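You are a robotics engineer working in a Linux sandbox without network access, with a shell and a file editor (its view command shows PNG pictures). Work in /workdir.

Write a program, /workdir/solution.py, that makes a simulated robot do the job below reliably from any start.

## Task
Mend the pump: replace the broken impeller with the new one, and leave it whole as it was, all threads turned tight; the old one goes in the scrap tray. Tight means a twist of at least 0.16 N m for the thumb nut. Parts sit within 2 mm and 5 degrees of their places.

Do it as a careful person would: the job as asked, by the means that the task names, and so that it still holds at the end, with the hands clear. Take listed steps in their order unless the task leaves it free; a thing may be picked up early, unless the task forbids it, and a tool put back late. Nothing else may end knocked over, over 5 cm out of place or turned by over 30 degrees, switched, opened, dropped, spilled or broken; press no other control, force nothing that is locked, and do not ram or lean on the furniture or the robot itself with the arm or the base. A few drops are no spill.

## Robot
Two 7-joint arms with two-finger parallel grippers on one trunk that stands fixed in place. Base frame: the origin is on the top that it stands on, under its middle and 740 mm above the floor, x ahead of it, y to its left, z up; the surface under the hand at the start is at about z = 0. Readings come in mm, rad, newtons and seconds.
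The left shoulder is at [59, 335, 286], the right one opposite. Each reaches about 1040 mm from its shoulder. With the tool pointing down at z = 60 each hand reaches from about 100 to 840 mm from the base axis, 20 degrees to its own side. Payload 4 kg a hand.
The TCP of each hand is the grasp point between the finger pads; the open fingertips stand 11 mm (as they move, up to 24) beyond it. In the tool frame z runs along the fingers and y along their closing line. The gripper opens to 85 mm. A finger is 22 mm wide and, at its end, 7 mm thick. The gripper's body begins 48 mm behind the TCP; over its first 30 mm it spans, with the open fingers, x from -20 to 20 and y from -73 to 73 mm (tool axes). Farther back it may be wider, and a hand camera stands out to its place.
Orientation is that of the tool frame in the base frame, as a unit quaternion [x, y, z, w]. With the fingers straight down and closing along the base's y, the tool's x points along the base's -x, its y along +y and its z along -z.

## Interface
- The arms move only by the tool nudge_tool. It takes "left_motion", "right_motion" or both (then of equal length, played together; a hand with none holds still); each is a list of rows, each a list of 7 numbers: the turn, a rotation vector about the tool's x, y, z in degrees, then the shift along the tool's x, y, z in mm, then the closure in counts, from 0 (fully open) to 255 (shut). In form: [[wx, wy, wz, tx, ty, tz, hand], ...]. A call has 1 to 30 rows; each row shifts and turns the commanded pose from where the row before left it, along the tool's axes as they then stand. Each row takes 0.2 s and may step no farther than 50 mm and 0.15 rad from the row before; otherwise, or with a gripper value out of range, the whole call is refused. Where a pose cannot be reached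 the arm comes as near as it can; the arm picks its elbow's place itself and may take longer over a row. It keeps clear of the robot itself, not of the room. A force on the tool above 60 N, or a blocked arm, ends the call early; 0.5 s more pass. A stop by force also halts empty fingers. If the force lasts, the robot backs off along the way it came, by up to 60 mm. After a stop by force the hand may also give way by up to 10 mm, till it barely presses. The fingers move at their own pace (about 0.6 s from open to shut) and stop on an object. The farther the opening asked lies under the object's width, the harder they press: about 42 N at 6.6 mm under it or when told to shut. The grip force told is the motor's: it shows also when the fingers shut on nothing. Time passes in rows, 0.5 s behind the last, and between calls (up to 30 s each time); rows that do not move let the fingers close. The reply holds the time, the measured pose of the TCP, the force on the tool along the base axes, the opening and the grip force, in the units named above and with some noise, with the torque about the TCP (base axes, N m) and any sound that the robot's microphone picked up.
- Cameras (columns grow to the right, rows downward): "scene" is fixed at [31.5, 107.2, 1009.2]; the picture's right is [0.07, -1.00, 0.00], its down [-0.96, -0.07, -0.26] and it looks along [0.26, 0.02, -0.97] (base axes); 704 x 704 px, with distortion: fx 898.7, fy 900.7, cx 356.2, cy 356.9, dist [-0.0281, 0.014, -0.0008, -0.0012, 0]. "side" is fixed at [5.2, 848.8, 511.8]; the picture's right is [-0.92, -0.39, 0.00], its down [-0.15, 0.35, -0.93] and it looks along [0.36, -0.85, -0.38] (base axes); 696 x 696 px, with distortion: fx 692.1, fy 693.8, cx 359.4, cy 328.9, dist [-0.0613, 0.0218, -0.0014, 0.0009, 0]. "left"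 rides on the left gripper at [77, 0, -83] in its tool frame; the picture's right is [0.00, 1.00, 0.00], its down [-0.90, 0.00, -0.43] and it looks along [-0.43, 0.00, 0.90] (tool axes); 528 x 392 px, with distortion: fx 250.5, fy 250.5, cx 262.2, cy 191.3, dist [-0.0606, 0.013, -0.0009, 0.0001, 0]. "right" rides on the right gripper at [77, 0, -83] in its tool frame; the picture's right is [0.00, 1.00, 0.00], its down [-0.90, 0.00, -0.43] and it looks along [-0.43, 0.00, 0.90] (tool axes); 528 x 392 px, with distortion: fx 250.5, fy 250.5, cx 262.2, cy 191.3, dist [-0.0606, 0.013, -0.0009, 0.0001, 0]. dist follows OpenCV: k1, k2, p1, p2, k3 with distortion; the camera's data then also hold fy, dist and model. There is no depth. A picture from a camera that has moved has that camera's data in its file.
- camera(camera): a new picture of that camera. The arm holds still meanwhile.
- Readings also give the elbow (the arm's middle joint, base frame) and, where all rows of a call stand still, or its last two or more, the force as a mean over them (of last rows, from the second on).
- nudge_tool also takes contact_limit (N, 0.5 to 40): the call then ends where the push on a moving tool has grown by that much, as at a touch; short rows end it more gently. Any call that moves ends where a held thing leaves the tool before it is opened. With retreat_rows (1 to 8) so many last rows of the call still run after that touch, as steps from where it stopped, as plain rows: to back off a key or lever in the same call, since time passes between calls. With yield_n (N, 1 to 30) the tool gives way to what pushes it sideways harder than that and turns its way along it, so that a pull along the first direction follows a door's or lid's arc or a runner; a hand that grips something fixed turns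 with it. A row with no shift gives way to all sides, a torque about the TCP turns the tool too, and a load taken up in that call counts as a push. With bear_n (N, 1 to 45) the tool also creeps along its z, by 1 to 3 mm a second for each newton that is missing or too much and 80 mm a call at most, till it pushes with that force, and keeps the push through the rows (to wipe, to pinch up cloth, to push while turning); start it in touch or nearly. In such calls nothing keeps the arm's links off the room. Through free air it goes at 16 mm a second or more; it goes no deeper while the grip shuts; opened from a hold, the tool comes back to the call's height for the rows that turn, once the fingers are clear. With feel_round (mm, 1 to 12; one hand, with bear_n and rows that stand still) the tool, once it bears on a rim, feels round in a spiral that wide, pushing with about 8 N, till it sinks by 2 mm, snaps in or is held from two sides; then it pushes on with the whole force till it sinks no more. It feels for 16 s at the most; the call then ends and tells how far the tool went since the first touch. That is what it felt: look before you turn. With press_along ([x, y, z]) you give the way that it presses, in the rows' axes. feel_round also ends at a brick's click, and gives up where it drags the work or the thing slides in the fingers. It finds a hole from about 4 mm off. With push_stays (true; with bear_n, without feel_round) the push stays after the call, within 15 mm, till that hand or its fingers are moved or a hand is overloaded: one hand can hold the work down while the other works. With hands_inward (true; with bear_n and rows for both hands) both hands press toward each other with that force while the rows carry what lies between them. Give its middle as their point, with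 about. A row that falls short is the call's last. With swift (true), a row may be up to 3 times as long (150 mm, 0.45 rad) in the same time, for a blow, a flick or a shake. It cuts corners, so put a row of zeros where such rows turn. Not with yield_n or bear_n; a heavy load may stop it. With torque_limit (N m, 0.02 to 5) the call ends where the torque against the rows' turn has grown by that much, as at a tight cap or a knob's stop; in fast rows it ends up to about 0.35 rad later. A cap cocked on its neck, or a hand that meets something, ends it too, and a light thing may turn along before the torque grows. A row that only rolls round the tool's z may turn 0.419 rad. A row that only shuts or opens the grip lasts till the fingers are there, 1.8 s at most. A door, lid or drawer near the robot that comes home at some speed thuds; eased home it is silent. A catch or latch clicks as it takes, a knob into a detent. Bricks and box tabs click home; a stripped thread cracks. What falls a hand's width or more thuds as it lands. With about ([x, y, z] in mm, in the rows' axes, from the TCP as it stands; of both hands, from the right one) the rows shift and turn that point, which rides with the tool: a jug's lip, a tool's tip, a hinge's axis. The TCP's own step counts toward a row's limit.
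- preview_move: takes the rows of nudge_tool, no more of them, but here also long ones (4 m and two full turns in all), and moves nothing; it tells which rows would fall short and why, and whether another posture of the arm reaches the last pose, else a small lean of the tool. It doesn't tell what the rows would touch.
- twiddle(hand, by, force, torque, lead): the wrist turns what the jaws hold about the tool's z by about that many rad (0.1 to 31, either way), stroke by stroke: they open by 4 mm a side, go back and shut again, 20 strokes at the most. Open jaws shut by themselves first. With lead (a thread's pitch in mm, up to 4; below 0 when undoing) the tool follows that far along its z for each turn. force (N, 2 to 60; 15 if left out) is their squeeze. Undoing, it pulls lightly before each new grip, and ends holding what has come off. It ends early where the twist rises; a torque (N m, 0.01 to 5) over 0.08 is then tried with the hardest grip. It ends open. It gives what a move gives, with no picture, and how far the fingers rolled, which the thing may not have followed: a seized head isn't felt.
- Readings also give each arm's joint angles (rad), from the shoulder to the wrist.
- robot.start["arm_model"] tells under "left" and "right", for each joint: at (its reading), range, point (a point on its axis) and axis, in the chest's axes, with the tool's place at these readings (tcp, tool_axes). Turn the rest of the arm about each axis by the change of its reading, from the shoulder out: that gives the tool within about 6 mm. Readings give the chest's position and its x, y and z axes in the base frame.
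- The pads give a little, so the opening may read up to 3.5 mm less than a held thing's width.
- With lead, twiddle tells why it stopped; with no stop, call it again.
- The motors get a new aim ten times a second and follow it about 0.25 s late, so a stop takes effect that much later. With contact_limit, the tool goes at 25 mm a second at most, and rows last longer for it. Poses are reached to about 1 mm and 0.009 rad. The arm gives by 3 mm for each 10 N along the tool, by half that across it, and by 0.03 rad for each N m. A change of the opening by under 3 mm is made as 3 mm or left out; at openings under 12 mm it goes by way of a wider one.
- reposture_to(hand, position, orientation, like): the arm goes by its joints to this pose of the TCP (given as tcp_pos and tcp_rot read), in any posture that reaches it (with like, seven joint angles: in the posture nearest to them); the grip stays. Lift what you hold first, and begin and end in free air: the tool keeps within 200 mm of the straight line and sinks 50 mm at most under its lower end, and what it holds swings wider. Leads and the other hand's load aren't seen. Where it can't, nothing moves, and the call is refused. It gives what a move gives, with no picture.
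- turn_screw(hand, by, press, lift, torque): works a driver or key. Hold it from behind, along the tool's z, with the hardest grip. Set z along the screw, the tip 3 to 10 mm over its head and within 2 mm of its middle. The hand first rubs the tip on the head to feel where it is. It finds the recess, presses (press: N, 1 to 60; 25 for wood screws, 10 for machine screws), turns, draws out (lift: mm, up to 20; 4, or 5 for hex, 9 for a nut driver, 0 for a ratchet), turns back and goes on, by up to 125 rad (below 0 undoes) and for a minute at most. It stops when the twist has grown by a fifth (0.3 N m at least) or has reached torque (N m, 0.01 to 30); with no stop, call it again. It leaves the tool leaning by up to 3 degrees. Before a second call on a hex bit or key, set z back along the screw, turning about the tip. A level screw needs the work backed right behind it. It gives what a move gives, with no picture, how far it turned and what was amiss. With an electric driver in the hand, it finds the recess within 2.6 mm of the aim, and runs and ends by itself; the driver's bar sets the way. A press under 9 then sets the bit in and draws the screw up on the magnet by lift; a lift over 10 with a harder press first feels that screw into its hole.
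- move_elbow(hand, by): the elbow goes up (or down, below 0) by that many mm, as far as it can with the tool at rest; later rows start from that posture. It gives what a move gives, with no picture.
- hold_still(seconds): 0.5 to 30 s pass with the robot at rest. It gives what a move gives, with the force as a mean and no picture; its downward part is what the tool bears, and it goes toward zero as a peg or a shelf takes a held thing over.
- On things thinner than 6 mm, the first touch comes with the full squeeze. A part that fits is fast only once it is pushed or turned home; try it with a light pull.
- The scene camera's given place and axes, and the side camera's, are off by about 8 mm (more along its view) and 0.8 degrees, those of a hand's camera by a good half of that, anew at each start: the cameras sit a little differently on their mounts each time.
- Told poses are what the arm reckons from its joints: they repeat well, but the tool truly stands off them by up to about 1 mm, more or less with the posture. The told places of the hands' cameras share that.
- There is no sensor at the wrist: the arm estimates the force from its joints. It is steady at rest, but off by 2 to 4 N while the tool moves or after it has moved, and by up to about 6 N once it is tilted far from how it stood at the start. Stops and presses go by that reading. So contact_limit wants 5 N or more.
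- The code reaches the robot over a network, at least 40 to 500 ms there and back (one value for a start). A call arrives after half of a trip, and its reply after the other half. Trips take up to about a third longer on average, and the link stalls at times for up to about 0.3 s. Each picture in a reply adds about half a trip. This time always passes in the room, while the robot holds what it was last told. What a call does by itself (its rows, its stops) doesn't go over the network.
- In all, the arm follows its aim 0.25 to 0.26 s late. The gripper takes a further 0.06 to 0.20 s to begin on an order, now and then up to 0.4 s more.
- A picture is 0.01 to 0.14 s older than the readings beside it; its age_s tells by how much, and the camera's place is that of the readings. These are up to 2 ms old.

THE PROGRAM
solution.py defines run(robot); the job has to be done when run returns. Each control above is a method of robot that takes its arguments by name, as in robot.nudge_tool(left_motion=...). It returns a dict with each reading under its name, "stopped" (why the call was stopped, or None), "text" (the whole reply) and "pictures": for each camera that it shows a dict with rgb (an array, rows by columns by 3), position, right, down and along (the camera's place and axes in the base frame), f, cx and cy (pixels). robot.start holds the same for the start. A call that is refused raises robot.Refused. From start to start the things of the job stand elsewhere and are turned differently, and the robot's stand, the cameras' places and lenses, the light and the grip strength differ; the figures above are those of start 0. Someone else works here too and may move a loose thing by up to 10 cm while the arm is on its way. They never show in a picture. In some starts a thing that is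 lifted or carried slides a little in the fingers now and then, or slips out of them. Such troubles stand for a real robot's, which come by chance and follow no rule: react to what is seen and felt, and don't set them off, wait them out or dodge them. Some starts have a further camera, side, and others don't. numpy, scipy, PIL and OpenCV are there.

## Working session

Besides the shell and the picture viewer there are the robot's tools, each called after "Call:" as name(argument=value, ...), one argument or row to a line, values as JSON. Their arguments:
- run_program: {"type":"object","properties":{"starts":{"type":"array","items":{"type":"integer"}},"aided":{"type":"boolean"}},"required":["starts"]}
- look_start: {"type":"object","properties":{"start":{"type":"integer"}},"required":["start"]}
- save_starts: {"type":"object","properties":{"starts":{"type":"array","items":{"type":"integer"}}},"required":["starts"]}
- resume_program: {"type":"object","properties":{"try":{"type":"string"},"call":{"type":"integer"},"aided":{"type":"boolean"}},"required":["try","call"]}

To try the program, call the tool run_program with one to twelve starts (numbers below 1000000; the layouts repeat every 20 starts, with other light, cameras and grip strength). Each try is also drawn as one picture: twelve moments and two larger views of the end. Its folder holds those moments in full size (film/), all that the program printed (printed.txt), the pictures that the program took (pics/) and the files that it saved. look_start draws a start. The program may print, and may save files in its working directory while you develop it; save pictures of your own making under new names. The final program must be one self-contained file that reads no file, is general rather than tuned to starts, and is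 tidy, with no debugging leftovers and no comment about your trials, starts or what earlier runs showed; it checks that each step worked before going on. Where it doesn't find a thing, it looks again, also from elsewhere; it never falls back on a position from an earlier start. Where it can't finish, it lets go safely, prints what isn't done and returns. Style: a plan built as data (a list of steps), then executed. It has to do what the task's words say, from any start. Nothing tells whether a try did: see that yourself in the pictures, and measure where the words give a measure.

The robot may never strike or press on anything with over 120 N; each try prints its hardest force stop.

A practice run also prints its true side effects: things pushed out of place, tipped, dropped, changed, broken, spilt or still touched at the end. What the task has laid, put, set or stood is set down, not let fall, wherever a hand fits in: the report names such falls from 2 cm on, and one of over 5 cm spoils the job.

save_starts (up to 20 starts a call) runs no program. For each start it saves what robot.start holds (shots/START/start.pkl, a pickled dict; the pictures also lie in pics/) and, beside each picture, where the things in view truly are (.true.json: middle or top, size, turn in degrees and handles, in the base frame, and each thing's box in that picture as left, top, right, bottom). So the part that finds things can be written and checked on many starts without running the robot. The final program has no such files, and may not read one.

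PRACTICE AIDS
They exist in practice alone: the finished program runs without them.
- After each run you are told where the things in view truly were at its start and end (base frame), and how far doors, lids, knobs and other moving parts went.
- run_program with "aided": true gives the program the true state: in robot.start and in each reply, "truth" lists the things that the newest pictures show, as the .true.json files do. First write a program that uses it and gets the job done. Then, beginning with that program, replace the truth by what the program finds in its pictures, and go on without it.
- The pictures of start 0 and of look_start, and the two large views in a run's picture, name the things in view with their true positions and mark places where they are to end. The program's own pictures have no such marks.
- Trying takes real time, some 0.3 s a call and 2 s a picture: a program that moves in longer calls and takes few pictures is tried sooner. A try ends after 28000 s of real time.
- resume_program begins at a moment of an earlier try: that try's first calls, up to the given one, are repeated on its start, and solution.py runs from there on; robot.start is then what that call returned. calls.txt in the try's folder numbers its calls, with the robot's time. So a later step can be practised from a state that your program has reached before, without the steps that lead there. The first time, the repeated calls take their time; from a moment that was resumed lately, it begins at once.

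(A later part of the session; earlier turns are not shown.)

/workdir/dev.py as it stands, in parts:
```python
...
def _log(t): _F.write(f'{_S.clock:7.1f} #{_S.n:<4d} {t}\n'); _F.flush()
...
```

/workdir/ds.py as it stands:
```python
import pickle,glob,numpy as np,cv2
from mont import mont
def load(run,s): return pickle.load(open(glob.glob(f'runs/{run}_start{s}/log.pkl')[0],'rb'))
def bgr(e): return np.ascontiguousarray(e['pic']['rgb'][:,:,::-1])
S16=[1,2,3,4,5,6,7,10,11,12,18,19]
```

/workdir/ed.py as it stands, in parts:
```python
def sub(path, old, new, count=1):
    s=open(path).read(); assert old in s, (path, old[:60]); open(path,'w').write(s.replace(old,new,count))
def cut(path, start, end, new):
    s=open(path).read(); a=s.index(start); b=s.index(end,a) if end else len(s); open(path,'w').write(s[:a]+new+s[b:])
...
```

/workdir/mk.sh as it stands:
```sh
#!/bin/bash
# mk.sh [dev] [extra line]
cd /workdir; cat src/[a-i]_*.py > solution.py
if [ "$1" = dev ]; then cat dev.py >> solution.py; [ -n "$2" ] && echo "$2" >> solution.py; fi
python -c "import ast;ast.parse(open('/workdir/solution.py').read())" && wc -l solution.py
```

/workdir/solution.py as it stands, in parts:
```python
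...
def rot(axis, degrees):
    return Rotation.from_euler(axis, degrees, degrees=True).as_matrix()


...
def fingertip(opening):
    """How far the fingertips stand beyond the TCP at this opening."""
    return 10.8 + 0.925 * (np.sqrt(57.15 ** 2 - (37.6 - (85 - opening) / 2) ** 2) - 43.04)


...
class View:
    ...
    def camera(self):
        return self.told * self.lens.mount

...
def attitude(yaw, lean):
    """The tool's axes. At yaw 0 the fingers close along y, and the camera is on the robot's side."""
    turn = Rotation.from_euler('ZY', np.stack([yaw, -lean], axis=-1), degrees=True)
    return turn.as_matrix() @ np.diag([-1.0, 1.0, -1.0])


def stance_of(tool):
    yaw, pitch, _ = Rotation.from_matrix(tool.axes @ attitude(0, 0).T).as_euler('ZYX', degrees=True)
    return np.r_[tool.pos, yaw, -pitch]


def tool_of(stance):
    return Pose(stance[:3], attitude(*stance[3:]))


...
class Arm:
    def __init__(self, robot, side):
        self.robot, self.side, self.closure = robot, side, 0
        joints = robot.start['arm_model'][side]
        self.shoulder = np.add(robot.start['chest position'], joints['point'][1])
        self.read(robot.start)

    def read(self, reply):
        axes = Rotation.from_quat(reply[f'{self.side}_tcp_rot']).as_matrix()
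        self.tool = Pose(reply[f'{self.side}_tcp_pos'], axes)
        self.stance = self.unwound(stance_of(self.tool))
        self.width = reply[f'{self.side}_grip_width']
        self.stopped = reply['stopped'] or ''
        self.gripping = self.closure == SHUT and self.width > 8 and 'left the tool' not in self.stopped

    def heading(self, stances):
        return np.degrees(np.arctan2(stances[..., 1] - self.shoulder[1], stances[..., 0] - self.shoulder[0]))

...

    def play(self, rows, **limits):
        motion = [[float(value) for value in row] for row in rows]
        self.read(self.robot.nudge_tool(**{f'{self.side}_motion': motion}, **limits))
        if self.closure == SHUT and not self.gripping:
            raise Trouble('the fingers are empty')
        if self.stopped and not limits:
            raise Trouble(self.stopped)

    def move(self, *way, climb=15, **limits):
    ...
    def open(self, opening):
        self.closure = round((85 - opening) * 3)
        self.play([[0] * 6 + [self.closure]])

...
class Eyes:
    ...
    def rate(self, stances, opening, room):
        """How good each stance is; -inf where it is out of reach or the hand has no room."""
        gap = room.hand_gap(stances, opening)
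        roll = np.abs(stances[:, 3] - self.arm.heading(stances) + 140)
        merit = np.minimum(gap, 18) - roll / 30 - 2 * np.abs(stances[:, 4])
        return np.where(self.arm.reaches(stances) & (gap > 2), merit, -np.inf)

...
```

```bash
cd /workdir && cat src/h_hands.py src/i_plan.py dev.py ed.py
```

```text
class Job(Eyes):
    """The steps of the repair. Each can be tried again from wherever it was left."""

    def get_ready(self):
        left, right = Arm(self.robot, 'left'), self.arm
        for arm, rest in ((left, (210, 105)), (right, (320, 100))):
            goal = np.r_[arm.shoulder[:2] + rest, 410, arm.stance[3:]]
            arm.move(arm.stance + (goal - arm.stance) * (0.15, 0.15, 0.6, 0, 0), goal, climb=25)
        right.read(self.robot.reposture_to(
            hand='right', position=[380, -150, 400], like=[0.6, 0.25, -0.05, 1.4, 0, 1.5, 0.6],
            orientation=Rotation.from_matrix(attitude(-90, 0)).as_quat().tolist()))

    # ------------------------------------------------------------ taking hold

    def grasps(self, part, pose, yaws, lean=0):
        """Stances that hold a part which stands at this pose."""
        yaws = np.asarray(yaws, float)
        leans = np.full(len(yaws), float(lean))
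        tips = pose([0, 0, part.grip + 11 * abs(np.sin(np.radians(lean)))])
        return self.arm.unwound(np.c_[tips - fingertip(part.width) * attitude(yaws, leans)[..., 2], yaws, leans])

    def best_grasp(self, part, for_seat=False):
        """The best way to take a part; with for_seat, one in which it can also be put in its place."""
        pose = self.pose_of(part)
        yaws = pose.yaw + part.hand_yaws
        room = self.room(less=[pose, self.pump] if self.on_pump(part) else [pose])
        slants = [(0, 0)]
        if not (self.on_pump(part) or for_seat):
            slants = product((0, -15, 15), range(-30, 31, 5))
        options = [(skew, self.grasps(part, pose, yaws + skew, lean)) for skew, lean in slants]
        stances = np.concatenate([stances for _, stances in options])
        merit = np.concatenate([self.rate(stances, part.opening, room) - abs(skew) for skew, stances in options])
        if for_seat:
            seat, room = self.seat_of(part), self.room(less=[self.pump])
            merit += [self.rate(self.grasps(part, seat, yaw + seat.yaw - pose.yaw + np.arange(0, 360, part.key)),
                                part.opening, room).max() for yaw in yaws]
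        return stances[merit.argmax()] if np.isfinite(merit).any() else None

    def reach_for(self, part, choose):
        """Bring the open fingers round a part, in the grasp that choose gives, looking twice on the way."""
        arm = self.arm
        for _ in range(5):
            grasp, planned = choose(), self.pose_of(part)
            if grasp is None:
                return False
            on_part = planned.inverse() * tool_of(grasp)
            if abs(arm.width - part.opening) > 3:
                self.travel(arm.stance + UP * max(0, CARRY + 25 - arm.stance[2]))
                arm.open(part.opening)
            self.travel(grasp + UP * 95)
            for rise in (part.shape.height - part.grip + 10, None):
                if not self.sight(part, self.look()) or apart(planned, self.pose_of(part)) > 6:
                    break
                grasp = arm.unwound(stance_of(self.pose_of(part) * on_part))
                if rise:
                    arm.move(grasp + UP * (rise + 35))
                    arm.lower(grasp + UP * rise, push=8, climb=5)
            else:
                arm.settle(grasp + UP * (part.shape.height - part.grip + 4))
                if arm.lower(grasp) > 3.5:
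                    raise Trouble(f'the fingers do not go round the {part.name}')
                return True
        raise Trouble(f'the {part.name} does not stay put')

    def take_hold(self, part):
        """Note how the part that the fingers are shut on sits in them."""
        if abs(self.arm.width - part.width) > 4:
            raise Trouble(f'the fingers have not got the {part.name}')
        pose = self.pose_of(part)
        found = fit([part.shape], pose, [self.look()], (2, 2, 0.2, 0, 0, 0.7 * bool(part.shape.period)))
        self.held, self.hold = part, self.arm.tool.inverse() * (found.pose if found.support > 0.4 else pose)

    def check_hold(self, view):
        """See how far the held part has slid in the fingers; tells the height of its foot."""
        shape, pose = self.held.shape, self.pose_of(self.held)
        give = (0, 0, 2, 0, 0, 0.5 * bool(shape.period))
        found = max((fit([shape], pose.nudged((0, 0, -slide)), [view], give, (3, 2))
                     for slide in (0, 3, 6, 9, -3)), key=lambda found: found.count)
        if found.support > 0.4 and abs(found.pose.pos[2] - pose.pos[2]) > 2.3:
            self.hold = self.arm.tool.inverse() * found.pose
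        return self.pose_of(self.held).pos[2]

    def pick(self, part, for_seat=False):
        """Take a part and lift it clear; False if there is no such grasp."""
        if not self.reach_for(part, lambda: self.best_grasp(part, for_seat)):
            return False
        if part is LOCK_CAP and part not in self.loose:     # held still, it would snap home again
            self.arm.snatch()
            self.loose[part] = self.seat_of(part).nudged((0, 0, 6.5))
        else:
            self.arm.shut()
        self.take_hold(part)
        self.lift()
        return True

    def lift(self):
        """Raise the held part clear of the pump or the ground; if it sticks on the pump, leave it there."""
        arm, part = self.arm, self.held
        pose, start = self.pose_of(part), arm.stance
        self.loose[part] = pose
        if not self.on_pump(part):
            return arm.move(start + UP * 5, climb=4)
        arm.move(start + UP * max(0, part.mouth + 12 - pose.pos[2]), climb=4)
        if self.pump_lifted(part, self.look()):
            arm.lower(start - UP * 10, push=12)
            del self.loose[part]
            self.let_go()
            raise Trouble(f'the {part.name} sticks on the pump')

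    # ------------------------------------------------------------ setting down

    def holding_at(self, pose):
        """The stance that brings the held part to this pose."""
        return self.arm.unwound(stance_of(pose * self.hold.inverse()))

    def free_place(self):
        """A pose on the bare mat, near the pump, with room for the held part and the hand."""
        part = self.held
        kept = [pose(cylinder(60, 0, 20)) for other, pose in self.loose.items()
                if other is NEW_IMPELLER and other is not part]
        room = self.room(more=kept)
        places = FLOOR[::4, ::4].reshape(-1, 3)
        places = places[(places[:, 0] > 110) & (places[:, 0] < BACK) & (np.abs(places[:, 1] + 40) < 290)]
        from_shoulder = np.linalg.norm((places - self.arm.shoulder)[:, :2], axis=1)
        places = places[from_shoulder > 280]
        options = []
        for yaw in range(0, 360, 30):
            now = self.holding_at(Pose(yaw=yaw))
            later = min(self.grasps(part, Pose(yaw=yaw), part.hand_yaws + yaw),
                        key=lambda grasp: abs(wrap(grasp[3] - now[3])))
            now, later = (self.arm.unwound(grasp + np.pad(places, ((0, 0), (0, 2)))) for grasp in (now, later))
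            gap = room.shape_gap(part.shape, yaw, places)
            merit = (np.where(gap > 8, np.minimum(gap, 22), -np.inf)
                     + (self.rate(now, part.opening, room) + self.rate(later, part.opening, room)) / 2
                     - np.linalg.norm(places - self.pump.pos, axis=1) / 15
                     - np.abs(now[:, 3] - self.arm.stance[3]) / 60)
            options.append((merit.max(), Pose(places[merit.argmax()], yaw=yaw)))
        merit, pose = max(options, key=lambda option: option[0])
        if not np.isfinite(merit):
            raise Trouble(f'there is no room for the {part.name}')
        return pose

    def set_down(self, pose):
        """Stand the held part at a pose, by touch, and see that it stands there."""
        arm, part = self.arm, self.held
        self.travel(self.holding_at(pose) + UP * 65)
        self.check_hold(self.look())
        arm.lower(self.holding_at(pose) + UP * 12, push=8, climb=5)
        arm.lower(self.holding_at(pose) - UP * 5)
        if self.check_hold(self.look()) > pose.pos[2] + 10:
            self.bare &= ~footprint(pose(part.shape.pieces[0]), grow=6)
            raise Trouble(f'something is under the {part.name}')
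        self.loose[part] = upright(self.pose_of(part), pose.pos[2])
        self.let_go()
        arm.move(arm.stance + UP * 50)
        if not self.sight(part, self.look()):
            raise Trouble(f'the {part.name} did not stay where it was set down')

    def let_go(self):
        part, self.held = self.held, None
        self.arm.open(part.opening)
        self.arm.move(self.arm.stance + UP * (part.shape.height - part.grip + 8), climb=6)

    # ------------------------------------------------------------ putting in place

    def fetch(self, part):
        """Take a part so that it can go on the pump; if it lies badly for that, move it first."""
        for _ in range(2):
            if self.pick(part, for_seat=True):
                return
            if not self.pick(part):
                break
            self.set_down(self.free_place())
        raise Trouble(f'the hand cannot get at the {part.name}')

    def line_up(self, part, turn):
        """Hold the part just above its place, measuring both afresh on the way."""
        for _ in range(4):
            for z in (CARRY, part.mouth + 10):
                goal = self.holding_at(self.seat_of(part, z).nudged(turn=(0, 0, turn)))
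                if z == CARRY:
                    self.travel(goal)
                else:
                    self.arm.lower(goal, push=8, climb=5)
                view = self.look()
                self.check_hold(view)
                if not self.sight_pump(view):
                    break
            else:
                return
        raise Trouble('the pump does not stay put')

    def guide_in(self, part, depth, turn):
        """Bring the held part down its place until its foot rests at this height."""
        arm = self.arm
        for aside in SECOND_TRIES:
            self.line_up(part, turn)
            shift = np.r_[arm.tool.axes[:2, :2] @ aside, 0]
            above, below = (self.holding_at(self.seat_of(part, z).nudged(shift, (0, 0, turn)))
                            for z in (part.mouth + 4, depth - 2 - part.push / 2))
            arm.settle(above)
            arm.lower(below, part.push)
            if -2.5 < self.check_hold(self.look()) - depth < part.slack:
                del self.loose[part]
                return
            self.lift()
        raise Trouble(f'the {part.name} does not go in')

    def check_seat(self, part):
        for view in islice(self.looks_around(self.pump.xy), 3):
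            height = self.above_seat(part, view)
            if height is not None and abs(height) < 3.5:
                return
        self.loose[part] = self.seat_of(part)
        raise Trouble(f'the {part.name} is not seen in its place')

    def check_spout(self):
        view = self.look_down(self.pump.xy, yaw=self.pump.yaw + 180)
        found = self.sight_pump(view) and settle_on(HOUSING, self.seat_of(PUMP_HOUSING), view, 4)
        if not found:
            raise Trouble('the spout is not to be seen')
        if abs(wrap(found.pose.yaw - self.pump.yaw)) > 3:
            self.loose[PUMP_HOUSING] = found.pose
            raise Trouble('the spout does not point as it did')

    def take_off(self, part):
        if not self.pick(part):
            raise Trouble(f'the hand cannot get at the {part.name}')
        self.set_down(self.free_place())

    def scrap(self, part):
        if not self.pick(part):
            raise Trouble(f'the hand cannot get at the {part.name}')
        for _ in range(4):
            poses = [Pose([*self.tray.xy, TRAY_FLOOR], yaw=yaw) for yaw in range(0, 360, 15)]
            merit = self.rate(np.array([self.holding_at(pose) for pose in poses]), part.opening,
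                              self.room(less=[self.tray]))
            if not np.isfinite(merit).any():
                raise Trouble('the hand cannot get at the tray')
            pose = poses[merit.argmax()]
            self.travel(self.holding_at(pose) + UP * 100)
            if self.sight_tray(self.look()) and np.linalg.norm(self.tray.xy - pose.xy) < 5:
                return self.set_down(pose)
        raise Trouble('the tray does not stay put')

    def put_on(self, part):
        if part in self.loose:
            self.fetch(part)
            turns = np.arange(0, 360, part.key)
            stances = np.array([self.holding_at(self.seat_of(part).nudged(turn=(0, 0, turn))) for turn in turns])
            merit = self.rate(stances, part.opening, self.room(less=[self.pump]))
            merit -= np.abs(stances[:, 3] - self.arm.stance[3]) / 60
            self.guide_in(part, part.seat[2], turns[merit.argmax()])
            self.let_go()
        self.check_seat(part)
        if part is PUMP_HOUSING:
            self.check_spout()

    # ------------------------------------------------------------ the thumb nuts

    def stroke_range(self, nut):
        """The least and the greatest yaw between which the hand has room to turn on a nut."""
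        stances = self.grasps(nut, self.seat_of(nut), np.arange(0, 360, 3))
        stances = stances[np.argsort(stances[:, 3])]
        gaps = self.room(less=[self.pump]).hand_gap(stances, nut.opening)
        for margin in (5, 1, -3):
            runs, count = ndimage.label(self.arm.reaches(stances) & (gaps > margin))
            yaws = max((stances[runs == run, 3] for run in range(1, count + 1)), key=len, default=[])
            if len(yaws) > 10:
                spare = max(0, yaws[-1] - yaws[0] - 200) / 2
                return yaws[0] + spare, yaws[-1] - spare
        raise Trouble(f'the hand has no room to turn {nut.name}')

    def nut_grasp(self, nut, end):
        """The stance round a nut on its stud, at one end of the hand's range."""
        return self.grasps(nut, self.seat_of(nut), [self.stroke_range(nut)[end]])[0]

    def reach_for_nut(self, nut, end):
        self.reach_for(nut, lambda: self.nut_grasp(nut, end))

    def centre_on(self, nut):
        """Follow a nut with the open fingers: many strokes make the pump creep."""
        if not self.sight_pump(self.look()):
            raise Trouble('the pump has moved')
        self.arm.settle(self.grasps(nut, self.seat_of(nut), [self.arm.stance[3]])[0])

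    def run_nut(self, nut, turns):
        """Turn a nut on by so many turns (below 0: off), or till it is firm. Ends holding it."""
        arm = self.arm
        low, high = self.stroke_range(nut)
        strokes = int(abs(360 * turns) / (high - low)) + 1
        angle = 360 * turns / strokes
        for stroke in range(1, strokes + 1):
            arm.shut()
            if abs(arm.width - nut.width) > 4:
                raise Trouble(f'the fingers have not got {nut.name}')
            before = arm.stance[3]
            press = 1.2 if turns > 0 and self.turns[nut] < 1 else 0
            arm.roll(angle, PITCH, press, torque_limit=FIRM if turns > 0 else 2 * FIRM)
            self.turns[nut] += (before - arm.stance[3]) / 360
            if arm.stopped and turns < 0:
                raise Trouble(f'{nut.name} does not turn')
            if arm.stopped or stroke == strokes:
                return
            arm.open(nut.opening)
            arm.roll(-angle, press=-press)
            if stroke % 7 == 0:
                self.centre_on(nut)

    def unscrew(self, nut):
        if nut in self.loose:
            return self.take_off(nut)
        self.reach_for_nut(nut, end=0)
        self.run_nut(nut, -max(self.turns[nut] + 0.4, 1))
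        self.turns[nut] = 0
        self.take_hold(nut)
        self.lift()
        self.set_down(self.free_place())

    def screw_on(self, nut):
        if nut in self.loose:
            self.turns[nut] = 0
            self.fetch(nut)
            turn = self.stroke_range(nut)[1] - self.holding_at(self.seat_of(nut))[3]
            self.guide_in(nut, self.seat_of(nut).pos[2], turn)
            self.held = None
        else:
            self.reach_for_nut(nut, end=1)
        self.run_nut(nut, max(THREAD_TURNS - 0.25 - self.turns[nut], 0.1))
        self.arm.open(nut.opening)
        height = self.above_seat(nut, self.look(), heights=(0, 3, 6))
        if height is None:
            self.check_seat(nut)
        elif height > 3:
            self.turns[nut] = max(0, THREAD_TURNS - height / PITCH)
            raise Trouble(f'{nut.name} has not run down')

    def tighten(self, nut):
        """Turn a nut till the wrist feels it snug, then on with the hardest grip till it is firm."""
        self.reach_for_nut(nut, end=1)
        low, high = self.stroke_range(nut)
        span = min(high - low, 85)
        for _ in range(int(1300 / span)):
            snug = self.arm.twiddle(span, SNUG)
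            self.arm.move(self.nut_grasp(nut, end=1))
            if snug:
                self.run_nut(nut, 0.3)
                self.turns[nut] = THREAD_TURNS
                return self.arm.open(nut.opening)
        raise Trouble(f'{nut.name} does not get tight')

    # ------------------------------------------------------------ ending

    def check_work(self):
        for nut in NUTS:
            self.check_seat(nut)
        self.sight_tray(self.look_down(self.tray.xy))
        self.sight(OLD_IMPELLER, self.look())
        if self.ground(self.loose[OLD_IMPELLER].xy) != TRAY_FLOOR:
            self.scrap(OLD_IMPELLER)

    def stand_clear(self):
        self.travel(LOOKOUTS[2])

    def recover(self):
        """After trouble: set down what is held, or note where it fell, and lift the open hand."""
        arm, part = self.arm, self.held
        if part and arm.gripping:
            self.lift()
            return self.set_down(self.free_place())
        if part:
            self.loose[part] = upright(self.pose_of(part), self.ground(self.pose_of(part).xy))
            self.held = None
        if arm.closure == SHUT:
            arm.open(part.opening if part else arm.width + 8)
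        arm.move(arm.stance + UP * max(0, CARRY + 25 - arm.stance[2]), climb=8)


# ---------------------------------------------------------------- the plan

STACK = [CLAMP_RING, PUMP_HOUSING, COIN_TRAP, LOCK_CAP]

PLAN = [
    ('move the arms to where they work', Job.get_ready),
    ('find the pump, the tray and the new impeller', Job.survey),
    *[(f'unscrew {nut.name}', Job.unscrew, nut) for nut in NUTS],
    *[(f'take off the {part.name}', Job.take_off, part) for part in STACK],
    ('put the broken impeller in the scrap tray', Job.scrap, OLD_IMPELLER),
    *[(f'put on the {part.name}', Job.put_on, part) for part in [NEW_IMPELLER, *reversed(STACK)]],
    *[(f'screw on {nut.name}', Job.screw_on, nut) for nut in reversed(NUTS)],
    *[(f'tighten {nut.name}', Job.tighten, nut) for nut in NUTS],
    *[(f'tighten {nut.name} once more', Job.tighten, nut) for nut in NUTS],
    ('look the work over', Job.check_work),
    ('take the hand away', Job.stand_clear),
]


def attempt(robot, words, action, *things):
    try:
        action(*things)
    except (Trouble, robot.Refused) as trouble:
        print(f'Could not {words}: {trouble}')
        return False
    return True


def carry_out(job, words, action, *things):
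    """Try a step a few times, getting the hand free after each failure."""
    for _ in range(4):
        if attempt(job.robot, words, action, job, *things):
            return True
        any(attempt(job.robot, 'get the hand free', job.recover) for _ in range(3))
    return False


def run(robot):
    job = Job(robot)
    for number, step in enumerate(PLAN):
        if not carry_out(job, *step):
            print('Not done:', '; '.join(words for words, *_ in PLAN[number:]))
            return
    print('The pump is mended.')


# ======================= development tracing =======================
import pickle, sys, time, traceback, os
np.set_printoptions(precision=1, suppress=True, linewidth=200)
class _Spy:
    def __init__(s, robot): s.r = robot; s.start = robot.start; s.Refused = robot.Refused; s.last = robot.start; s.truth = robot.start.get('truth') or []; s.n = 0; s.pics = 0; s.clock = robot.start['clock']
    def __getattr__(s, name):
        def call(**k):
            o = getattr(s.r, name)(**k); s.n += 1; s.clock = o.get('clock', s.clock)
            if name == 'camera': s.truth = o.get('truth') or []; s.pics += 1
            else:
                s.last = o
                heard = [l for l in o['text'].split('\n') if l.startswith('heard')]
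                heard += [l[:170] for l in o['text'].split('\n') if 'out of reach' in l or 'short by' in l]
                if name == 'twiddle' or heard or (o['stopped'] and 'changed by as much' not in o['stopped']):
                    _log(f"  !{name} {heard or ''} {o['stopped']} rolled={o.get('fingers rolled')} p={np.array(o['right_tcp_pos'])} w={o['right_grip_width']} q={np.array(o['right_joint angles'])}")
            return o
        return call
_F = None; _S = None; _J = None; _META = []
def _log(t): _F.write(f'{_S.clock:7.1f} #{_S.n:<4d} {t}\n'); _F.flush()
_NAMES = {id(BOARD): 'pump motor', id(NUT): 'thumb nut', id(CAP): 'lock cap', id(TRAP): 'coin trap', id(HOUSING): 'pump housing', id(RING): 'clamp ring', id(IMPELLER): 'new impeller', id(BROKEN_IMPELLER): 'broken impeller', id(TRAY): 'scrap tray'}
def _true(shape, pose):
    c = []
    for t in _S.truth:
        if t['name'] == _NAMES.get(id(shape)) and 'centre' in t:
            off = {id(HOUSING): 16.2, id(RING): 0}.get(id(shape), 0)
            p = np.array(t['centre'][:2], float) - rot('z', t['yaw'])[:2, 0] * off
            if shape is RING: p = p + rot('z', t['yaw'])[:2, 0] * 11.6
            c.append((np.linalg.norm(p - pose.xy), f"err={pose.xy - p} dyaw={wrap(pose.yaw - t['yaw'], shape.period or 360):.0f} z={t['foot_top_z'][0]:.0f} tilt={t['tilt']:.0f}"))
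    return min(c)[1] if c else ''
_fit = fit
def fit(shapes, pose, views, *a, **k):
    f = _fit(shapes, pose, views, *a, **k); who = sys._getframe(1).f_code.co_name
    if who in ('sight_pump', 'take_hold', 'roll_back'):
        _log(f"    {who} {_NAMES[id(shapes[0])]} s={f.support:.2f} n={f.count} at={f.pose.pos} yaw={f.pose.yaw:.1f} d={f.pose.pos - pose.pos} {_true(shapes[0], f.pose)}")
    if who == '<genexpr>': _LAST.append(f)
    if who in ('<listcomp>', 'pump_lifted') and shapes[0] is BOARD and len(a) > 1 and a[1] == (8, 4, 2): _log(f'      lift fit s={f.support:.2f} n={f.count} z={f.pose.pos[2]:.1f} up={f.pose.axes[:2, 2] * 57}')
    return f
_LAST = []
_settle_on = settle_on
def settle_on(shape, pose, view, window):
    f = _settle_on(shape, pose, view, window); who = sys._getframe(1).f_code.co_name
    if who.startswith(('sight', 'check_spout')):
        _log(f"    {who} {_NAMES[id(shape)]} " + (f"s={f.support:.2f} n={f.count} at={f.pose.pos} d={f.pose.pos - pose.pos} {_true(shape, f.pose)}" if f else f'NONE {_true(shape, pose)}'))
    return f
def _after(cls, name, say):
    old = getattr(cls, name)
    def new(self, *a, **k):
        _LAST.clear(); r = old(self, *a, **k); t = say(self, r, *a, **k)
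        if t: _log(t)
        return r
    setattr(cls, name, new)
def _look(j, v):
    _META.append(dict(n=_S.n, pos=j.arm.tool.pos, axes=j.arm.tool.axes, width=j.arm.width, truth=_S.truth, lens=j.lens.errors.copy(), mat=j.mat, who=sys._getframe(2).f_code.co_name,
                      held=j.held and j.held.name, hold=j.held and (j.hold.pos, j.hold.axes), pump=j.pump and (j.pump.pos, j.pump.yaw)))
_after(Eyes, 'look', _look)
_after(Eyes, 'seek', lambda j, r, name, shape, *a, **k: f'  SEEK {name} -> {r.pos} {_true(shape, r)}')
_after(Eyes, 'calibrate', lambda j, r, *a: f'  lens {j.lens.errors.round(2).tolist()} {_true(BOARD, j.pump)}')
_after(Job, 'check_hold', lambda j, r, v: f"    check_hold z={r:.1f} hold={j.hold.pos} s={max(_LAST, key=lambda f: f.count).support:.2f} {_true(j.held.shape, j.pose_of(j.held))}")
_after(Job, 'take_hold', lambda j, r, p: f"  HOLD {p.name} hold={j.hold.pos} w={j.arm.width} ff={_S.last['right_finger_force']} stance={j.arm.stance} q={np.array(_S.last['right_joint angles'])}")
_after(Eyes, 'pump_lifted', lambda j, r, p, v: f"    lifted={r}")
_after(Eyes, 'above_seat', lambda j, r, p, v, heights=0: f"    above_seat {p.name} {r and round(r, 1)} s={max(_LAST, key=lambda f: f.count).support if _LAST else 0:.2f} {_true(p.shape, j.seat_of(p))}")
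_after(Arm, 'roll', lambda a, r, ang, *x, **k: f"      roll {ang:.0f} {a.stance} F={np.array(_S.last['right_contact_force'])} T={_S.last['right_torque'][2]} q={np.array(_S.last['right_joint angles'])}" if VERBOSE and k.get('torque_limit') else None)
def _nuts():
    p = [t for t in _S.truth if 'motor' in t['name']]
    if not p: return ''
    p = p[0]; return f"pump {p['centre'][:2]} {p['yaw']} nuts " + str(sorted((int((np.degrees(np.arctan2(t['centre'][1] - p['centre'][1], t['centre'][0] - p['centre'][0])) - p['yaw']) % 360 // 120) + 1, (t['yaw'] - p['yaw']) % 360) for t in _S.truth if 'thumb' in t['name'] and t['centre'][2] > 100))
_after(Job, 'reach_for_nut', lambda j, r, n, end: f'  RANGE {np.round(j.stroke_range(n))} {_nuts()}')
_after(Job, 'check_seat', lambda j, r, n, **k: f'  SEATED {_nuts()}' if n in NUTS else None)
_after(Arm, 'lower', lambda a, r, goal, *x, **k: f'    lower short={r:.1f} off={a.stance[:2] - goal[:2]} F={np.array(_S.last["right_contact_force"])}' if a.stopped else None)
_after(Arm, 'settle', lambda a, r, goal: f'    settle off={a.stance - goal}' if np.hypot(*(a.stance - goal)[:2]) > .35 else None)
VERBOSE = False
_attempt = attempt
def attempt(robot, words, action, *things):
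    _log('== ' + words); j = _J
    pickle.dump(dict(lens=j.lens.errors, mat=j.mat, bare=np.packbits(j.bare), pump=j.pump and (j.pump.pos, j.pump.axes), tray=j.tray and (j.tray.pos, j.tray.axes), closure=j.arm.closure,
                     loose={p.name: (q.pos, q.axes) for p, q in j.loose.items()}, turns={p.name: t for p, t in j.turns.items()}, words=words), open(f'state_{_S.n:04d}.pkl', 'wb'))
    try: action(*things)
    except (Trouble, robot.Refused) as trouble:
        _log(f'** TROUBLE {trouble} [{" < ".join(f.name for f in traceback.extract_tb(trouble.__traceback__)[:0:-1])}]'); print(f'{_S.clock:.0f} Could not {words}: {trouble}')
        return False
    return True
_Job = Job
RESUME = None
def Job(robot):
    global _J, PLAN
    _J = j = _Job(robot)
    if RESUME:
        d = pickle.load(open(RESUME, 'rb')); parts = {p.name: p for p in NUTS + STACK + [OLD_IMPELLER, NEW_IMPELLER]}
        j.lens.adjust(d['lens']); j.mat = d['mat']; j.bare = np.unpackbits(d['bare'])[:j.bare.size].reshape(j.bare.shape) > 0; j.pump = Pose(*d['pump']); j.tray = Pose(*d['tray']); j.arm.closure = d['closure']
        j.loose = {parts[n]: Pose(*q) for n, q in d['loose'].items()}; j.turns = {parts[n]: t for n, t in d['turns'].items()}
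        PLAN = PLAN[[s[0] for s in PLAN].index(d['words']):]
    return j
_run = run
def run(robot):
    global _F, _S
    _F = open('trace.txt', 'w'); _S = _Spy(robot); t0 = time.time()
    try: _run(_S)
    except Exception: _log(traceback.format_exc()); raise
    finally:
        pickle.dump(_META, open('meta.pkl', 'wb')); print(f'robot {_S.clock:.0f} s, real {time.time() - t0:.0f} s, cpu {time.process_time():.0f}, calls {_S.n}, pictures {_S.pics}')
def sub(path, old, new, count=1):
    s=open(path).read(); assert old in s, (path, old[:60]); open(path,'w').write(s.replace(old,new,count))
def cut(path, start, end, new):
    s=open(path).read(); a=s.index(start); b=s.index(end,a) if end else len(s); open(path,'w').write(s[:a]+new+s[b:])
A,B,C,D,E,F,G,H,I=['src/'+n+'.py' for n in 'a_head b_shapes c_view d_fit e_arm f_room g_job h_hands i_plan'.split()]
```

```bash
cd /workdir && ls; ls runs | tail -30; ls runs/029_start142 | head -30; cat runs/029_start142/printed.txt | head -30; for n in 021 022 029; do python rep.py $n | grep -i -E "slid|slip|left the|^==|start" | cut -c1-200 | head -50; done
```

```text
cal016.pkl
col.py
dev.py
dim.py
ds.py
e1.py
e10.py
e11.py
e12.py
e13.py
e14.py
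e15.py
e16.py
e2.py
e3.py
e4.py
e5.py
e6.py
e7.py
e8.py
e9.py
ed.py
glob1.py
lay.py
lens0.npy
lib0.py
lib1.py
mk.sh
mont.py
pics
rep.py
rl.py
runs
s0.py
shots
slides.py
solution.py
src
start0
t1.py
t2.py
t3.py
t4.py
t5.py
t6.py
t7.py
t8.py
v
vis.py
021_start114
022_start115
022_start116
022_start117
022_start118
022_start119
022_start120
022_start123
022_start124
022_start126
022_start127
022_start131
022_start151
024_start131
025_start116
026_start116
027_start116
028_start116
029_start131
029_start141
029_start142
029_start143
029_start145
029_start148
029_start149
029_start150
029_start152
029_start153
029_start154
029_start156
calls.txt
film
film.png
meta.pkl
pics
printed.txt
solution.py
state_0000.pkl
state_0003.pkl
state_0017.pkl
state_0101.pkl
state_0169.pkl
state_0238.pkl
state_0255.pkl
state_0257.pkl
state_0277.pkl
state_0278.pkl
state_0298.pkl
state_0299.pkl
state_0319.pkl
trace.txt
609 Could not take off the clamp ring: the fingers are empty
643 Could not take off the clamp ring: the clamp ring does not stay put
675 Could not take off the clamp ring: the clamp ring does not stay put
708 Could not take off the clamp ring: the clamp ring does not stay put
Not done: take off the clamp ring; take off the housing; take off the coin trap; take off the lock cap; put the broken impeller in the scrap tray; put on the new impeller; put on the lock cap; put on the coin trap; put on the housing; put on the clamp ring; screw on thumb nut 3; screw on thumb nut 2; screw on thumb nut 1; tighten thumb nut 1; tighten thumb nut 2; tighten thumb nut 3; tighten thumb nut 1 once more; tighten thumb nut 2 once more; tighten thumb nut 3 once more; look the work over; take the hand away
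robot 709 s, real 559 s, cpu 33, calls 320, pictures 65
021_start101 grip 39.7 [222, 244, 225] [144, 162, 171]
021_start102 grip 37.1 [253, 248, 256] [158, 169, 173]
021_start104 grip 36.9 [238, 279, 260] [138, 205, 180]
  #265 take off the housing: slide +5.9 z=59.5 true  z=59 tilt=2
  #269 take off the housing: slide -2.8 z=1.2 true  z=0 tilt=0
021_start105 grip 40.7 [353, 255, 268] [252, 170, 186]
021_start106 grip 32.0 [253, 249, 243] [157, 180, 164]
021_start108 grip 31.9 [242, 259, 254] [144, 182, 171]
  #80 unscrew thumb nut 1: slide -2.6 z=66.9 true  z=66 tilt=0
021_start109 grip 33.8 [248, 241, 250] [150, 165, 170]
021_start110 grip 39.4 [247, 262, 262] [144, 184, 181]
021_start111 grip 39.4
021_start112 grip 32.2 [239, 251, 259] [169, 176, 181]
021_start113 grip 36.5 [260, 252, 277] [182, 181, 189]
021_start114 grip 40.7 [247, 256, 272] [151, 180, 188]
022_start115 grip 35.2 [227, 241, 256] [151, 167, 177]
  #399 put on the new impeller: slide +3.2 z=102.3 true  z=103 tilt=0
022_start116 grip 32.0
  #297 take off the coin trap: slide -3.9 z=68.4 true  z=68 tilt=0
022_start117 grip 33.5 [244, 262, 265] [142, 187, 168]
022_start118 grip 41.1 [262, 260, 256] [161, 181, 172]
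  #280 take off the housing: slide +3.9 z=60.9 true  z=60 tilt=3
  #360 put the broken impeller in the scrap tray: slide +2.8 z=65.9 true  z=66 tilt=0
  #383 put on the new impeller: slide +4.8 z=146.8 true  z=147 tilt=0
022_start119 grip 37.6 [244, 245, 243] [146, 165, 160]
022_start120 grip 36.4 [179, 260, 264] [167, 182, 175]
022_start123 grip 28.7 [253, 258, 269] [157, 181, 190]
022_start124 grip 39.1 [243, 275, 263] [143, 215, 185]
022_start126 grip 34.9 [253, 254, 253] [242, 77, 242]
022_start127 grip 35.9 [239, 240, 282] [142, 166, 196]
022_start131 grip 35.9
022_start151 grip 40.0 [228, 249, 245] [148, 171, 164]
  #539 take off the coin trap: slide -3.2 z=67.2 true  z=67 tilt=0
  #615 put on the new impeller: slide +4.1 z=61.3 true  z=62 tilt=0
  #722 put on the housing: slide +5.6 z=146.3 true  z=146 tilt=2
  #731 put on the housing: slide -2.8 z=66.2 true  z=65 tilt=1
029_start131 grip 43.4 [249, 263, 355] [175, 184, 272] [174, 182, 271]
029_start141 grip 37.9 [227, 238, 256] [147, 161, 175] [147, 157, 173]
029_start142 grip 33.8
  #255 !nudge_tool stopped in row 6 (right hand): the held thing left the tool; the commanded pose is now the measured one rolled=None p=[ 337.7 -132.4 178.1] w=0.0 q=[ 0.4 0.3 -0.3 2. 0.1 0.8
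029_start143 grip 30.1 [259, 259, 254] [159, 184, 173] [158, 181, 171]
029_start145 grip 37.6
  #276 !nudge_tool stopped in row 10 (right hand): the held thing left the tool; the commanded pose is now the measured one rolled=None p=[204.6 -52.6 170.8] w=0.0 q=[ 0.6 0.3 -0.6 2.1 0.2 0.8
029_start148 grip 41.1 [252, 254, 255] [149, 177, 171] [149, 172, 169]
029_start149 grip 34.0 [244, 248, 245] [148, 172, 166] [148, 168, 166]
029_start150 grip 33.6 [253, 264, 260] [153, 185, 178] [153, 181, 178]
  #377 put on the new impeller: slide +3.6 z=60.9 true  z=60 tilt=0
029_start152 grip 38.9
  #237 unscrew thumb nut 2: slide +3.8 z=61.6 true  z=61 tilt=1
  #333 !nudge_tool stopped in row 5 (right hand): the held thing left the tool; the commanded pose is now the measured one rolled=None p=[ 353.8 -204.4 178.3] w=0.0 q=[ 0.1 0.2 -0.3 2.1 0.1 0.
029_start153 grip 41.4 [55, 255, 182] [167, 182, 187] [166, 175, 188]
029_start154 grip 39.4 [248, 247, 269] [151, 168, 185] [150, 166, 184]
029_start156 grip 37.7 [238, 256, 266] [139, 179, 171] [139, 177, 170]
```

```bash
cd /workdir && cat rep.py rl.py vis.py mont.py e16.py; grep -n -B6 -A6 "left the tool" runs/*/trace.txt | cut -c1-260 | head -80
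```

```text
import sys,re,glob,subprocess
for d in sorted(glob.glob(f'runs/{sys.argv[1]}_start*')):
    T=open(d+'/trace.txt').read().split('\n'); out=[]; h=None; step=''; nuts=[]
    for l in T:
        if '== ' in l: step=l.split('== ')[1].strip()
        m=re.search(r'HOLD (.*?) hold=\[(.*?)\].*ff=(\S+)',l)
        if m: h=float(m[2].split()[2]); ff=m[3]
        m=re.search(r'check_hold z=(\S+) hold=\[(.*?)\] s=(\S+) (.*)',l)
        if m:
            z=float(m[2].split()[2]); t=re.search(r' z=(\S+) tilt=(\S+)',m[4])
            if abs(z-h)>.5 or (t and (abs(float(t[1])-float(m[1]))>3 or float(t[2])>4)): out.append(f"  {l.split()[1]} {step}: slide {z-h:+.1f} z={m[1]} true {t[0] if t else ''}")
            h=z
        if re.search('TROUBLE|out of reach|short by|crack|thud|left the',l) or ('SEEK' in l and 'find the pump' not in step): out.append('  '+re.sub(' +',' ',l[8:])[:190])
        m=re.search(r'(RANGE|SEATED).*nuts (.*)',l)
        if m and (step in ('tighten thumb nut 1','tighten thumb nut 1 once more') or step=='look the work over'):
            v=[int(b) for a,b in eval(m[2])]
            if not nuts or nuts[-1][0]!=step: nuts.append((step,v))
    print(d[5:],'grip',ff,*[v for _,v in nuts]); 
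    if out: print('\n'.join(out))
from vis import *
import json, os
def looks(run):
    M=pickle.load(open(f'runs/{run}/meta.pkl','rb'))
    P=sorted(glob.glob(f'runs/{run}/pics/*_right.png'))
    P=[p for p in P if not os.path.basename(p).startswith('000')]
    out={}
    js=[json.load(open(p[:-3]+'json')) for p in P]; k=0
    for m in M:
        cam=Pose(m['pos'],m['axes'])([77,0,-83])
        while k<len(P) and np.linalg.norm(np.array(js[k]['position'])-cam)>14: k+=1
        if k==len(P): break
        m['file']=P[k]; m['js']=js[k]; k+=1; out[m['n']]=m
    return out
def view_of(m):
    pic=dict(m['js']); pic['rgb']=cv2.imread(m['file'])[:,:,::-1]; m['pic']=pic
    lens=Lens(); lens.adjust(m['lens']); tool=Pose(m['pos'],m['axes'])
    return View(pic,lens,m['mat'],[tool(s) for s in finger_solids(m['width'])])
import glob
exec(''.join(open(f).read() for f in sorted(glob.glob('/workdir/src/[a-i]_*.py'))))
from ds import *
np.set_printoptions(precision=2,suppress=True,linewidth=200)
def mkview(e,mount=None,hint=None):
    tool=Pose(e['pos'],e['axes'])
    return View(e['pic'],mount or Lens(),hint,[tool(s) for s in finger_solids(e['width'])] if e['tag']!='scene' else ())
def truth(e,name): return [t for t in e['truth'] if t['name']==name and 'centre' in t]
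def draw(e,view,items,z=1,crop=None):
    im=cv2.resize(bgr(e),None,fx=z,fy=z,interpolation=cv2.INTER_CUBIC)
    for shape,pose in items:
        p,n,ed,h,f=find_edges(shape,pose,view,2)
        if not len(p): continue
        uv=view.project(pose(p))
        for u,q,ok in zip(uv,ed,f):
            good=ok and np.linalg.norm(u-q)<1
            cv2.circle(im,tuple(np.round((u+.5)*z-.5).astype(int)),0 if z<3 else 1,(0,255,0) if good else (0,0,255),-1)
            if ok and not good: cv2.circle(im,tuple(np.round((q+.5)*z-.5).astype(int)),0 if z<3 else 1,(255,0,255),-1)
    if crop is not None:
        c=view.project(crop[0]); r=crop[1]; x,y=(int(max(0,v-r)*z) for v in c); im=im[y:y+int(2*r*z),x:x+int(2*r*z)]
    return im
def calibrate(L,tag='calib',show=False):
    V=[e for e in L if e['tag']=='survey']; hint=mkview(V[2]).mat; lens=Lens()
    C=[e for e in L if e['tag']==tag]; T=truth(C[0],'pump motor')[0]
    pose=Pose([T['centre'][0]+6,T['centre'][1]-5,0],yaw=T['yaw']+1.5)
    views=[mkview(e,lens,hint) for e in C]
    G=(30,30,0,0,0,10); M=(5,5,10,.5,.5,.5,.6)
    f=fit([BOARD],pose,views,G,(16,10,6),M)
    f=fit([BOARD,THREE_NUTS],f.pose,views,G,(12,8,5,3),M)
    f=fit([BOARD,THREE_NUTS],f.pose,views+[mkview(e,lens,hint) for e in V],G,(6,4,3,2,2),M)
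    return f,[mkview(e,lens,hint) for e in C],C,T,hint
import sys,cv2,numpy as np
def mont(ims,cols,out,scale=1.0,labels=None):
    ims=[cv2.imread(i) if isinstance(i,str) else i for i in ims]
    ims=[cv2.resize(i,None,fx=scale,fy=scale,interpolation=cv2.INTER_AREA if scale<1 else cv2.INTER_CUBIC) for i in ims]
    h=max(i.shape[0] for i in ims); w=max(i.shape[1] for i in ims)
    rows=(len(ims)+cols-1)//cols
    M=np.zeros((rows*h,cols*w,3),np.uint8)
    for k,i in enumerate(ims):
        i=i.copy()
        if labels: cv2.putText(i,str(labels[k]),(4,16),cv2.FONT_HERSHEY_SIMPLEX,0.55,(0,255,255),2)
        M[k//cols*h:k//cols*h+i.shape[0],k%cols*w:k%cols*w+i.shape[1]]=i
    cv2.imwrite(out,M)
if __name__=='__main__':
    out=sys.argv[1]; cols=int(sys.argv[2]); sc=float(sys.argv[3]); f=sys.argv[4:]
    mont(f,cols,out,sc,[x.split('/')[-1][:-4] for x in f])
_sn = Arm.snatch
def _snatch(a):
    a.settle(a.stance + np.r_[a.tool.axes[:2, 1] * -1.3, 0, 0, 0]); _sn(a)
Arm.snatch = _snatch
PLAN = [s for s in PLAN if s[0] == 'take off the lock cap']
runs/029_start142/trace.txt-95-  604.0 #252      take_hold clamp ring s=0.47 n=119 at=[330.2  23.6 109. ] yaw=-100.7 d=[-0.2  0.1  0. ] err=[0.4 0.9] dyaw=0 z=109 tilt=0
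runs/029_start142/trace.txt-96-  604.0 #252    HOLD clamp ring hold=[ 0.5 -0.4 26.8] w=40.3 ff=33.8 stance=[330.5  23.1 135.8 -85.8   0. ] q=[ 0.7  0.5 -0.4  1.8  0.2  0.9  0.5]
runs/029_start142/trace.txt-97-  606.4 #254        lift fit s=0.99 n=203 z=0.2 up=[-0.6  0.2]
runs/029_start142/trace.txt-98-  606.4 #254        lift fit s=1.00 n=204 z=0.6 up=[-0.2  0.2]
runs/029_start142/trace.txt-99-  606.4 #254        lift fit s=1.00 n=205 z=1.1 up=[0.2 0.2]
runs/029_start142/trace.txt-100-  606.4 #254      lifted=False
runs/029_start142/trace.txt:101:  608.6 #255    !nudge_tool  stopped in row 6 (right hand): the held thing left the tool; the commanded pose is now the measured one rolled=None p=[ 337.7 -132.4  178.1] w=0.0 q=[ 0.4  0.3 -0.3  2.   0.1  0.8  0.6]
runs/029_start142/trace.txt-102-  608.6 #255  ** TROUBLE the fingers are empty [play < move < travel < set_down < take_off]
runs/029_start142/trace.txt-103-  608.6 #255  == get the hand free
runs/029_start142/trace.txt-104-  610.5 #257  == take off the clamp ring
runs/029_start142/trace.txt-105-  613.8 #259      sight clamp ring NONE err=[81.  41.8] dyaw=-53 z=0 tilt=180
runs/029_start142/trace.txt-106-  617.1 #261    SEEK the clamp ring -> [ 255.9 -176.3   -0. ] err=[-0.6 -3. ] dyaw=0 z=0 tilt=180
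runs/029_start142/trace.txt-107-  621.1 #263      sight clamp ring s=0.38 n=113 at=[ 256.4 -178.    -0. ] d=[ 0.5 -1.7  0. ] err=[-0.1 -4.6] dyaw=-0 z=0 tilt=180
--
runs/029_start145/trace.txt-104-  655.7 #261  == take off the housing
runs/029_start145/trace.txt-105-  661.9 #265      sight_pump pump motor s=1.00 n=197 at=[204.4 -52.8   0.1] yaw=-125.4 d=[-0.2 -0.4  0.1] err=[-0.6 -0.8] dyaw=-0 z=0 tilt=0
runs/029_start145/trace.txt-106-  665.8 #268      sight_pump pump motor s=1.00 n=195 at=[204.9 -52.8   0.2] yaw=-125.4 d=[ 0.4 -0.   0.2] err=[-0.1 -0.8] dyaw=-0 z=0 tilt=0
runs/029_start145/trace.txt-107-  670.0 #272      settle off=[0.  0.4 0.6 0.3 0.1]
runs/029_start145/trace.txt-108-  674.7 #275      take_hold pump housing s=0.84 n=184 at=[205.4 -53.   66.1] yaw=-125.2 d=[ 0.5 -0.2  0.1] err=[ 0.1 -0.3] dyaw=-0 z=66 tilt=0
runs/029_start145/trace.txt-109-  674.7 #275    HOLD housing hold=[-1.1  0.5 67.3] w=32.9 ff=37.6 stance=[204.9 -52.4 133.4 -80.3  -0.3] q=[ 0.6  0.3 -0.6  2.2  0.3  0.7  0.3]
runs/029_start145/trace.txt:110:  677.6 #276    !nudge_tool  stopped in row 10 (right hand): the held thing left the tool; the commanded pose is now the measured one rolled=None p=[204.6 -52.6 170.8] w=0.0 q=[ 0.6  0.3 -0.6  2.1  0.2  0.8  0.4]
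runs/029_start145/trace.txt-111-  677.6 #276  ** TROUBLE the fingers are empty [play < move < lift < pick < take_off]
runs/029_start145/trace.txt-112-  677.6 #276  == get the hand free
runs/029_start145/trace.txt-113-  680.0 #278  == take off the housing
runs/029_start145/trace.txt-114-  681.5 #280      sight pump housing s=0.20 n=42 at=[199.7 -63.8  22. ] d=[ -5.6 -10.7   0. ] err=[ -4.4 -11.3] dyaw=-1 z=66 tilt=0
runs/029_start145/trace.txt-115-  696.4 #286    SEEK the housing -> [  67.1 -332.3    0. ] err=[-137.  -279.7] dyaw=48 z=66 tilt=0
runs/029_start145/trace.txt-116-  696.4 #286  ** TROUBLE the hand cannot get at the housing [take_off]
--
runs/029_start152/trace.txt-115-  699.8 #330      take_hold clamp ring s=0.49 n=125 at=[364.4 -68.2 109. ] yaw=-90.0 d=[0.1 0.1 0. ] err=[ 0.4 -0.6] dyaw=-0 z=109 tilt=0
runs/029_start152/trace.txt-116-  699.8 #330    HOLD clamp ring hold=[-0.5 -0.3 26.7] w=40.3 ff=38.9 stance=[ 364.8  -67.8  135.7 -105.2   -0.2] q=[ 0.4  0.5 -0.4  1.9  0.2  0.8  0.4]
runs/029_start152/trace.txt-117-  702.4 #332        lift fit s=1.00 n=192 z=0.1 up=[-0.3  0.1]
runs/029_start152/trace.txt-118-  702.4 #332        lift fit s=1.00 n=193 z=0.8 up=[-0.8  0.4]
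runs/029_start152/trace.txt-119-  702.4 #332        lift fit s=1.00 n=197 z=1.6 up=[-1.5  0.7]
runs/029_start152/trace.txt-120-  702.4 #332      lifted=False
runs/029_start152/trace.txt:121:  704.9 #333    !nudge_tool  stopped in row 5 (right hand): the held thing left the tool; the commanded pose is now the measured one rolled=None p=[ 353.8 -204.4  178.3] w=0.0 q=[ 0.1  0.2 -0.3  2.1  0.1  0.8  0.4]
runs/029_start152/trace.txt-122-  704.9 #333  ** TROUBLE the fingers are empty [play < move < travel < set_down < take_off]
runs/029_start152/trace.txt-123-  704.9 #333  == get the hand free
runs/029_start152/trace.txt-124-  707.1 #335  == take off the clamp ring
runs/029_start152/trace.txt-125-  712.5 #337      sight clamp ring NONE err=[ 21.8 -23.2] dyaw=13 z=-10 tilt=165
runs/029_start152/trace.txt-126-  726.1 #343    SEEK the clamp ring -> [ 330.8 -183.1   -0. ] err=[-0.8 -1.9] dyaw=0 z=-10 tilt=165
runs/029_start152/trace.txt-127-  736.4 #346      sight clamp ring s=0.42 n=127 at=[ 330.7 -180.8   -0. ] d=[-0.   2.3  0. ] err=[-0.8  0.4] dyaw=0 z=-10 tilt=165
```

```bash
cd /workdir && cp -r src /tmp/src_029 && python - <<'E'
from ed import *
cut(E,'def stance_of','def tool_of','''def stance_of(tool):
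    yaw = np.degrees(np.arctan2(-tool.axes[0, 1], tool.axes[1, 1]))
    ahead, _, up = tool.axes[:, 2] @ rot('z', yaw)
    return np.r_[tool.pos, yaw, np.degrees(np.arctan2(ahead, -up))]


''')
sub(E,"""        self.robot, self.side, self.closure = robot, side, 0
""","""        self.robot, self.side, self.closure = robot, side, 0
        self.outward = 1 if side == 'left' else -1
""")
cut(E,'    def heading(','    def play(','''    def wrist_roll(self, stances):
        """The hand's yaw against the arm's heading, from the middle of the wrist's range."""
        heading = np.degrees(np.arctan2(stances[..., 1] - self.shoulder[1], stances[..., 0] - self.shoulder[0]))
        return stances[..., 3] - heading - 154 * self.outward

    def unwound(self, stances):
        """The same stances, each with its yaw counted within the wrist's range."""
        stances = np.array(stances, float)
        stances[..., 3] -= 360 * np.round(self.wrist_roll(stances) / 360)
        return stances

    def reaches(self, stances):
        wrists = stances[:, :3] - 310 * attitude(stances[:, 3], stances[:, 4])[..., 2]
        stretch = np.linalg.norm(wrists - self.shoulder, axis=1)
        return (stretch > 266) & (stretch < 715) & (np.abs(self.wrist_roll(stances)) < 146)

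''')
sub(G,"        roll = np.abs(stances[:, 3] - self.arm.heading(stances) + 140)\n","        roll = np.abs(self.arm.wrist_roll(stances) + 14 * self.arm.outward)\n")
E
grep -n heading src/*.py dev.py
cat > e17.py <<'E'
def _exp(j):
    r = j.robot; right = j.arm; left = Arm(r, 'left'); left.read(_S.last)
    def show(t):
        o = _S.last
        _log(f"{t}: R {right.stance} q={np.array(o['right_joint angles'])} el={np.array(o['right_elbow'])} | L {left.stance} q={np.array(o['left_joint angles'])} el={np.array(o['left_elbow'])} FL={np.array(o['left_contact_force'])} FR={np.array(o['right_contact_force'])}")
    def go(arm, *w):
        try: arm.move(*[np.array(x, float) for x in w], climb=25)
        except Trouble as t: _log(f'TROUBLE {t} {_S.last["text"][:400]}')
        show(str(w[-1]))
    def pic(): r.camera(camera='scene'); 
    show('start')
    left.read(r.reposture_to(hand='left', position=[269, 440, 410], like=[-0.6, 0.25, 0.05, 1.4, 0, 1.5, 2.5], orientation=Rotation.from_matrix(attitude(150, 0)).as_quat().tolist())); show('left reposture')
    M = np.array([380, -100, 410.]); u = rot('z', 105)[:, 0]
    left.open(30); right.open(30); tip = fingertip(30)
    go(right, [*(M - u * (tip + 1)), -75, 0], [*(M - u * (tip + 1)), -75, -90])
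    go(left, [*(M + u * 150), 105, -90]); pic()
    go(left, [*(M + u * (tip + 30)), 105, -90])
    go(left, [*(M + u * (tip + 1.5)), 105, -90]); pic()
    go(left, [*(M + u * 150), 105, -90])
    go(right, [*(M - u * (tip + 1)), -75, 0], [*(M - u * 17 + [0, 0, tip]), -255, 15])
    go(left, [*(M + u * (tip + 30)), 105, -90])
    go(left, [*(M + u * (tip + 1.5)), 105, -90]); pic()
    go(right, [*(M - u * 80 + [0, 0, tip]), -255, 15], [269, -440, 410, -200, 0])
    go(left, [*(M + u * (tip + 1.5)), 105, 0], [300, -150, 200, 105, 0]); pic()
    go(left, [269, 440, 410, 150, 0]); pic()
PLAN = [PLAN[0], ('exp', _exp)]
E
./mk.sh dev; cat e17.py >> solution.py
```

```text
src/e_arm.py:52:        """The hand's yaw against the arm's heading, from the middle of the wrist's range."""
src/e_arm.py:53:        heading = np.degrees(np.arctan2(stances[..., 1] - self.shoulder[1], stances[..., 0] - self.shoulder[0]))
src/e_arm.py:54:        return stances[..., 3] - heading - 154 * self.outward
1438 solution.py
```

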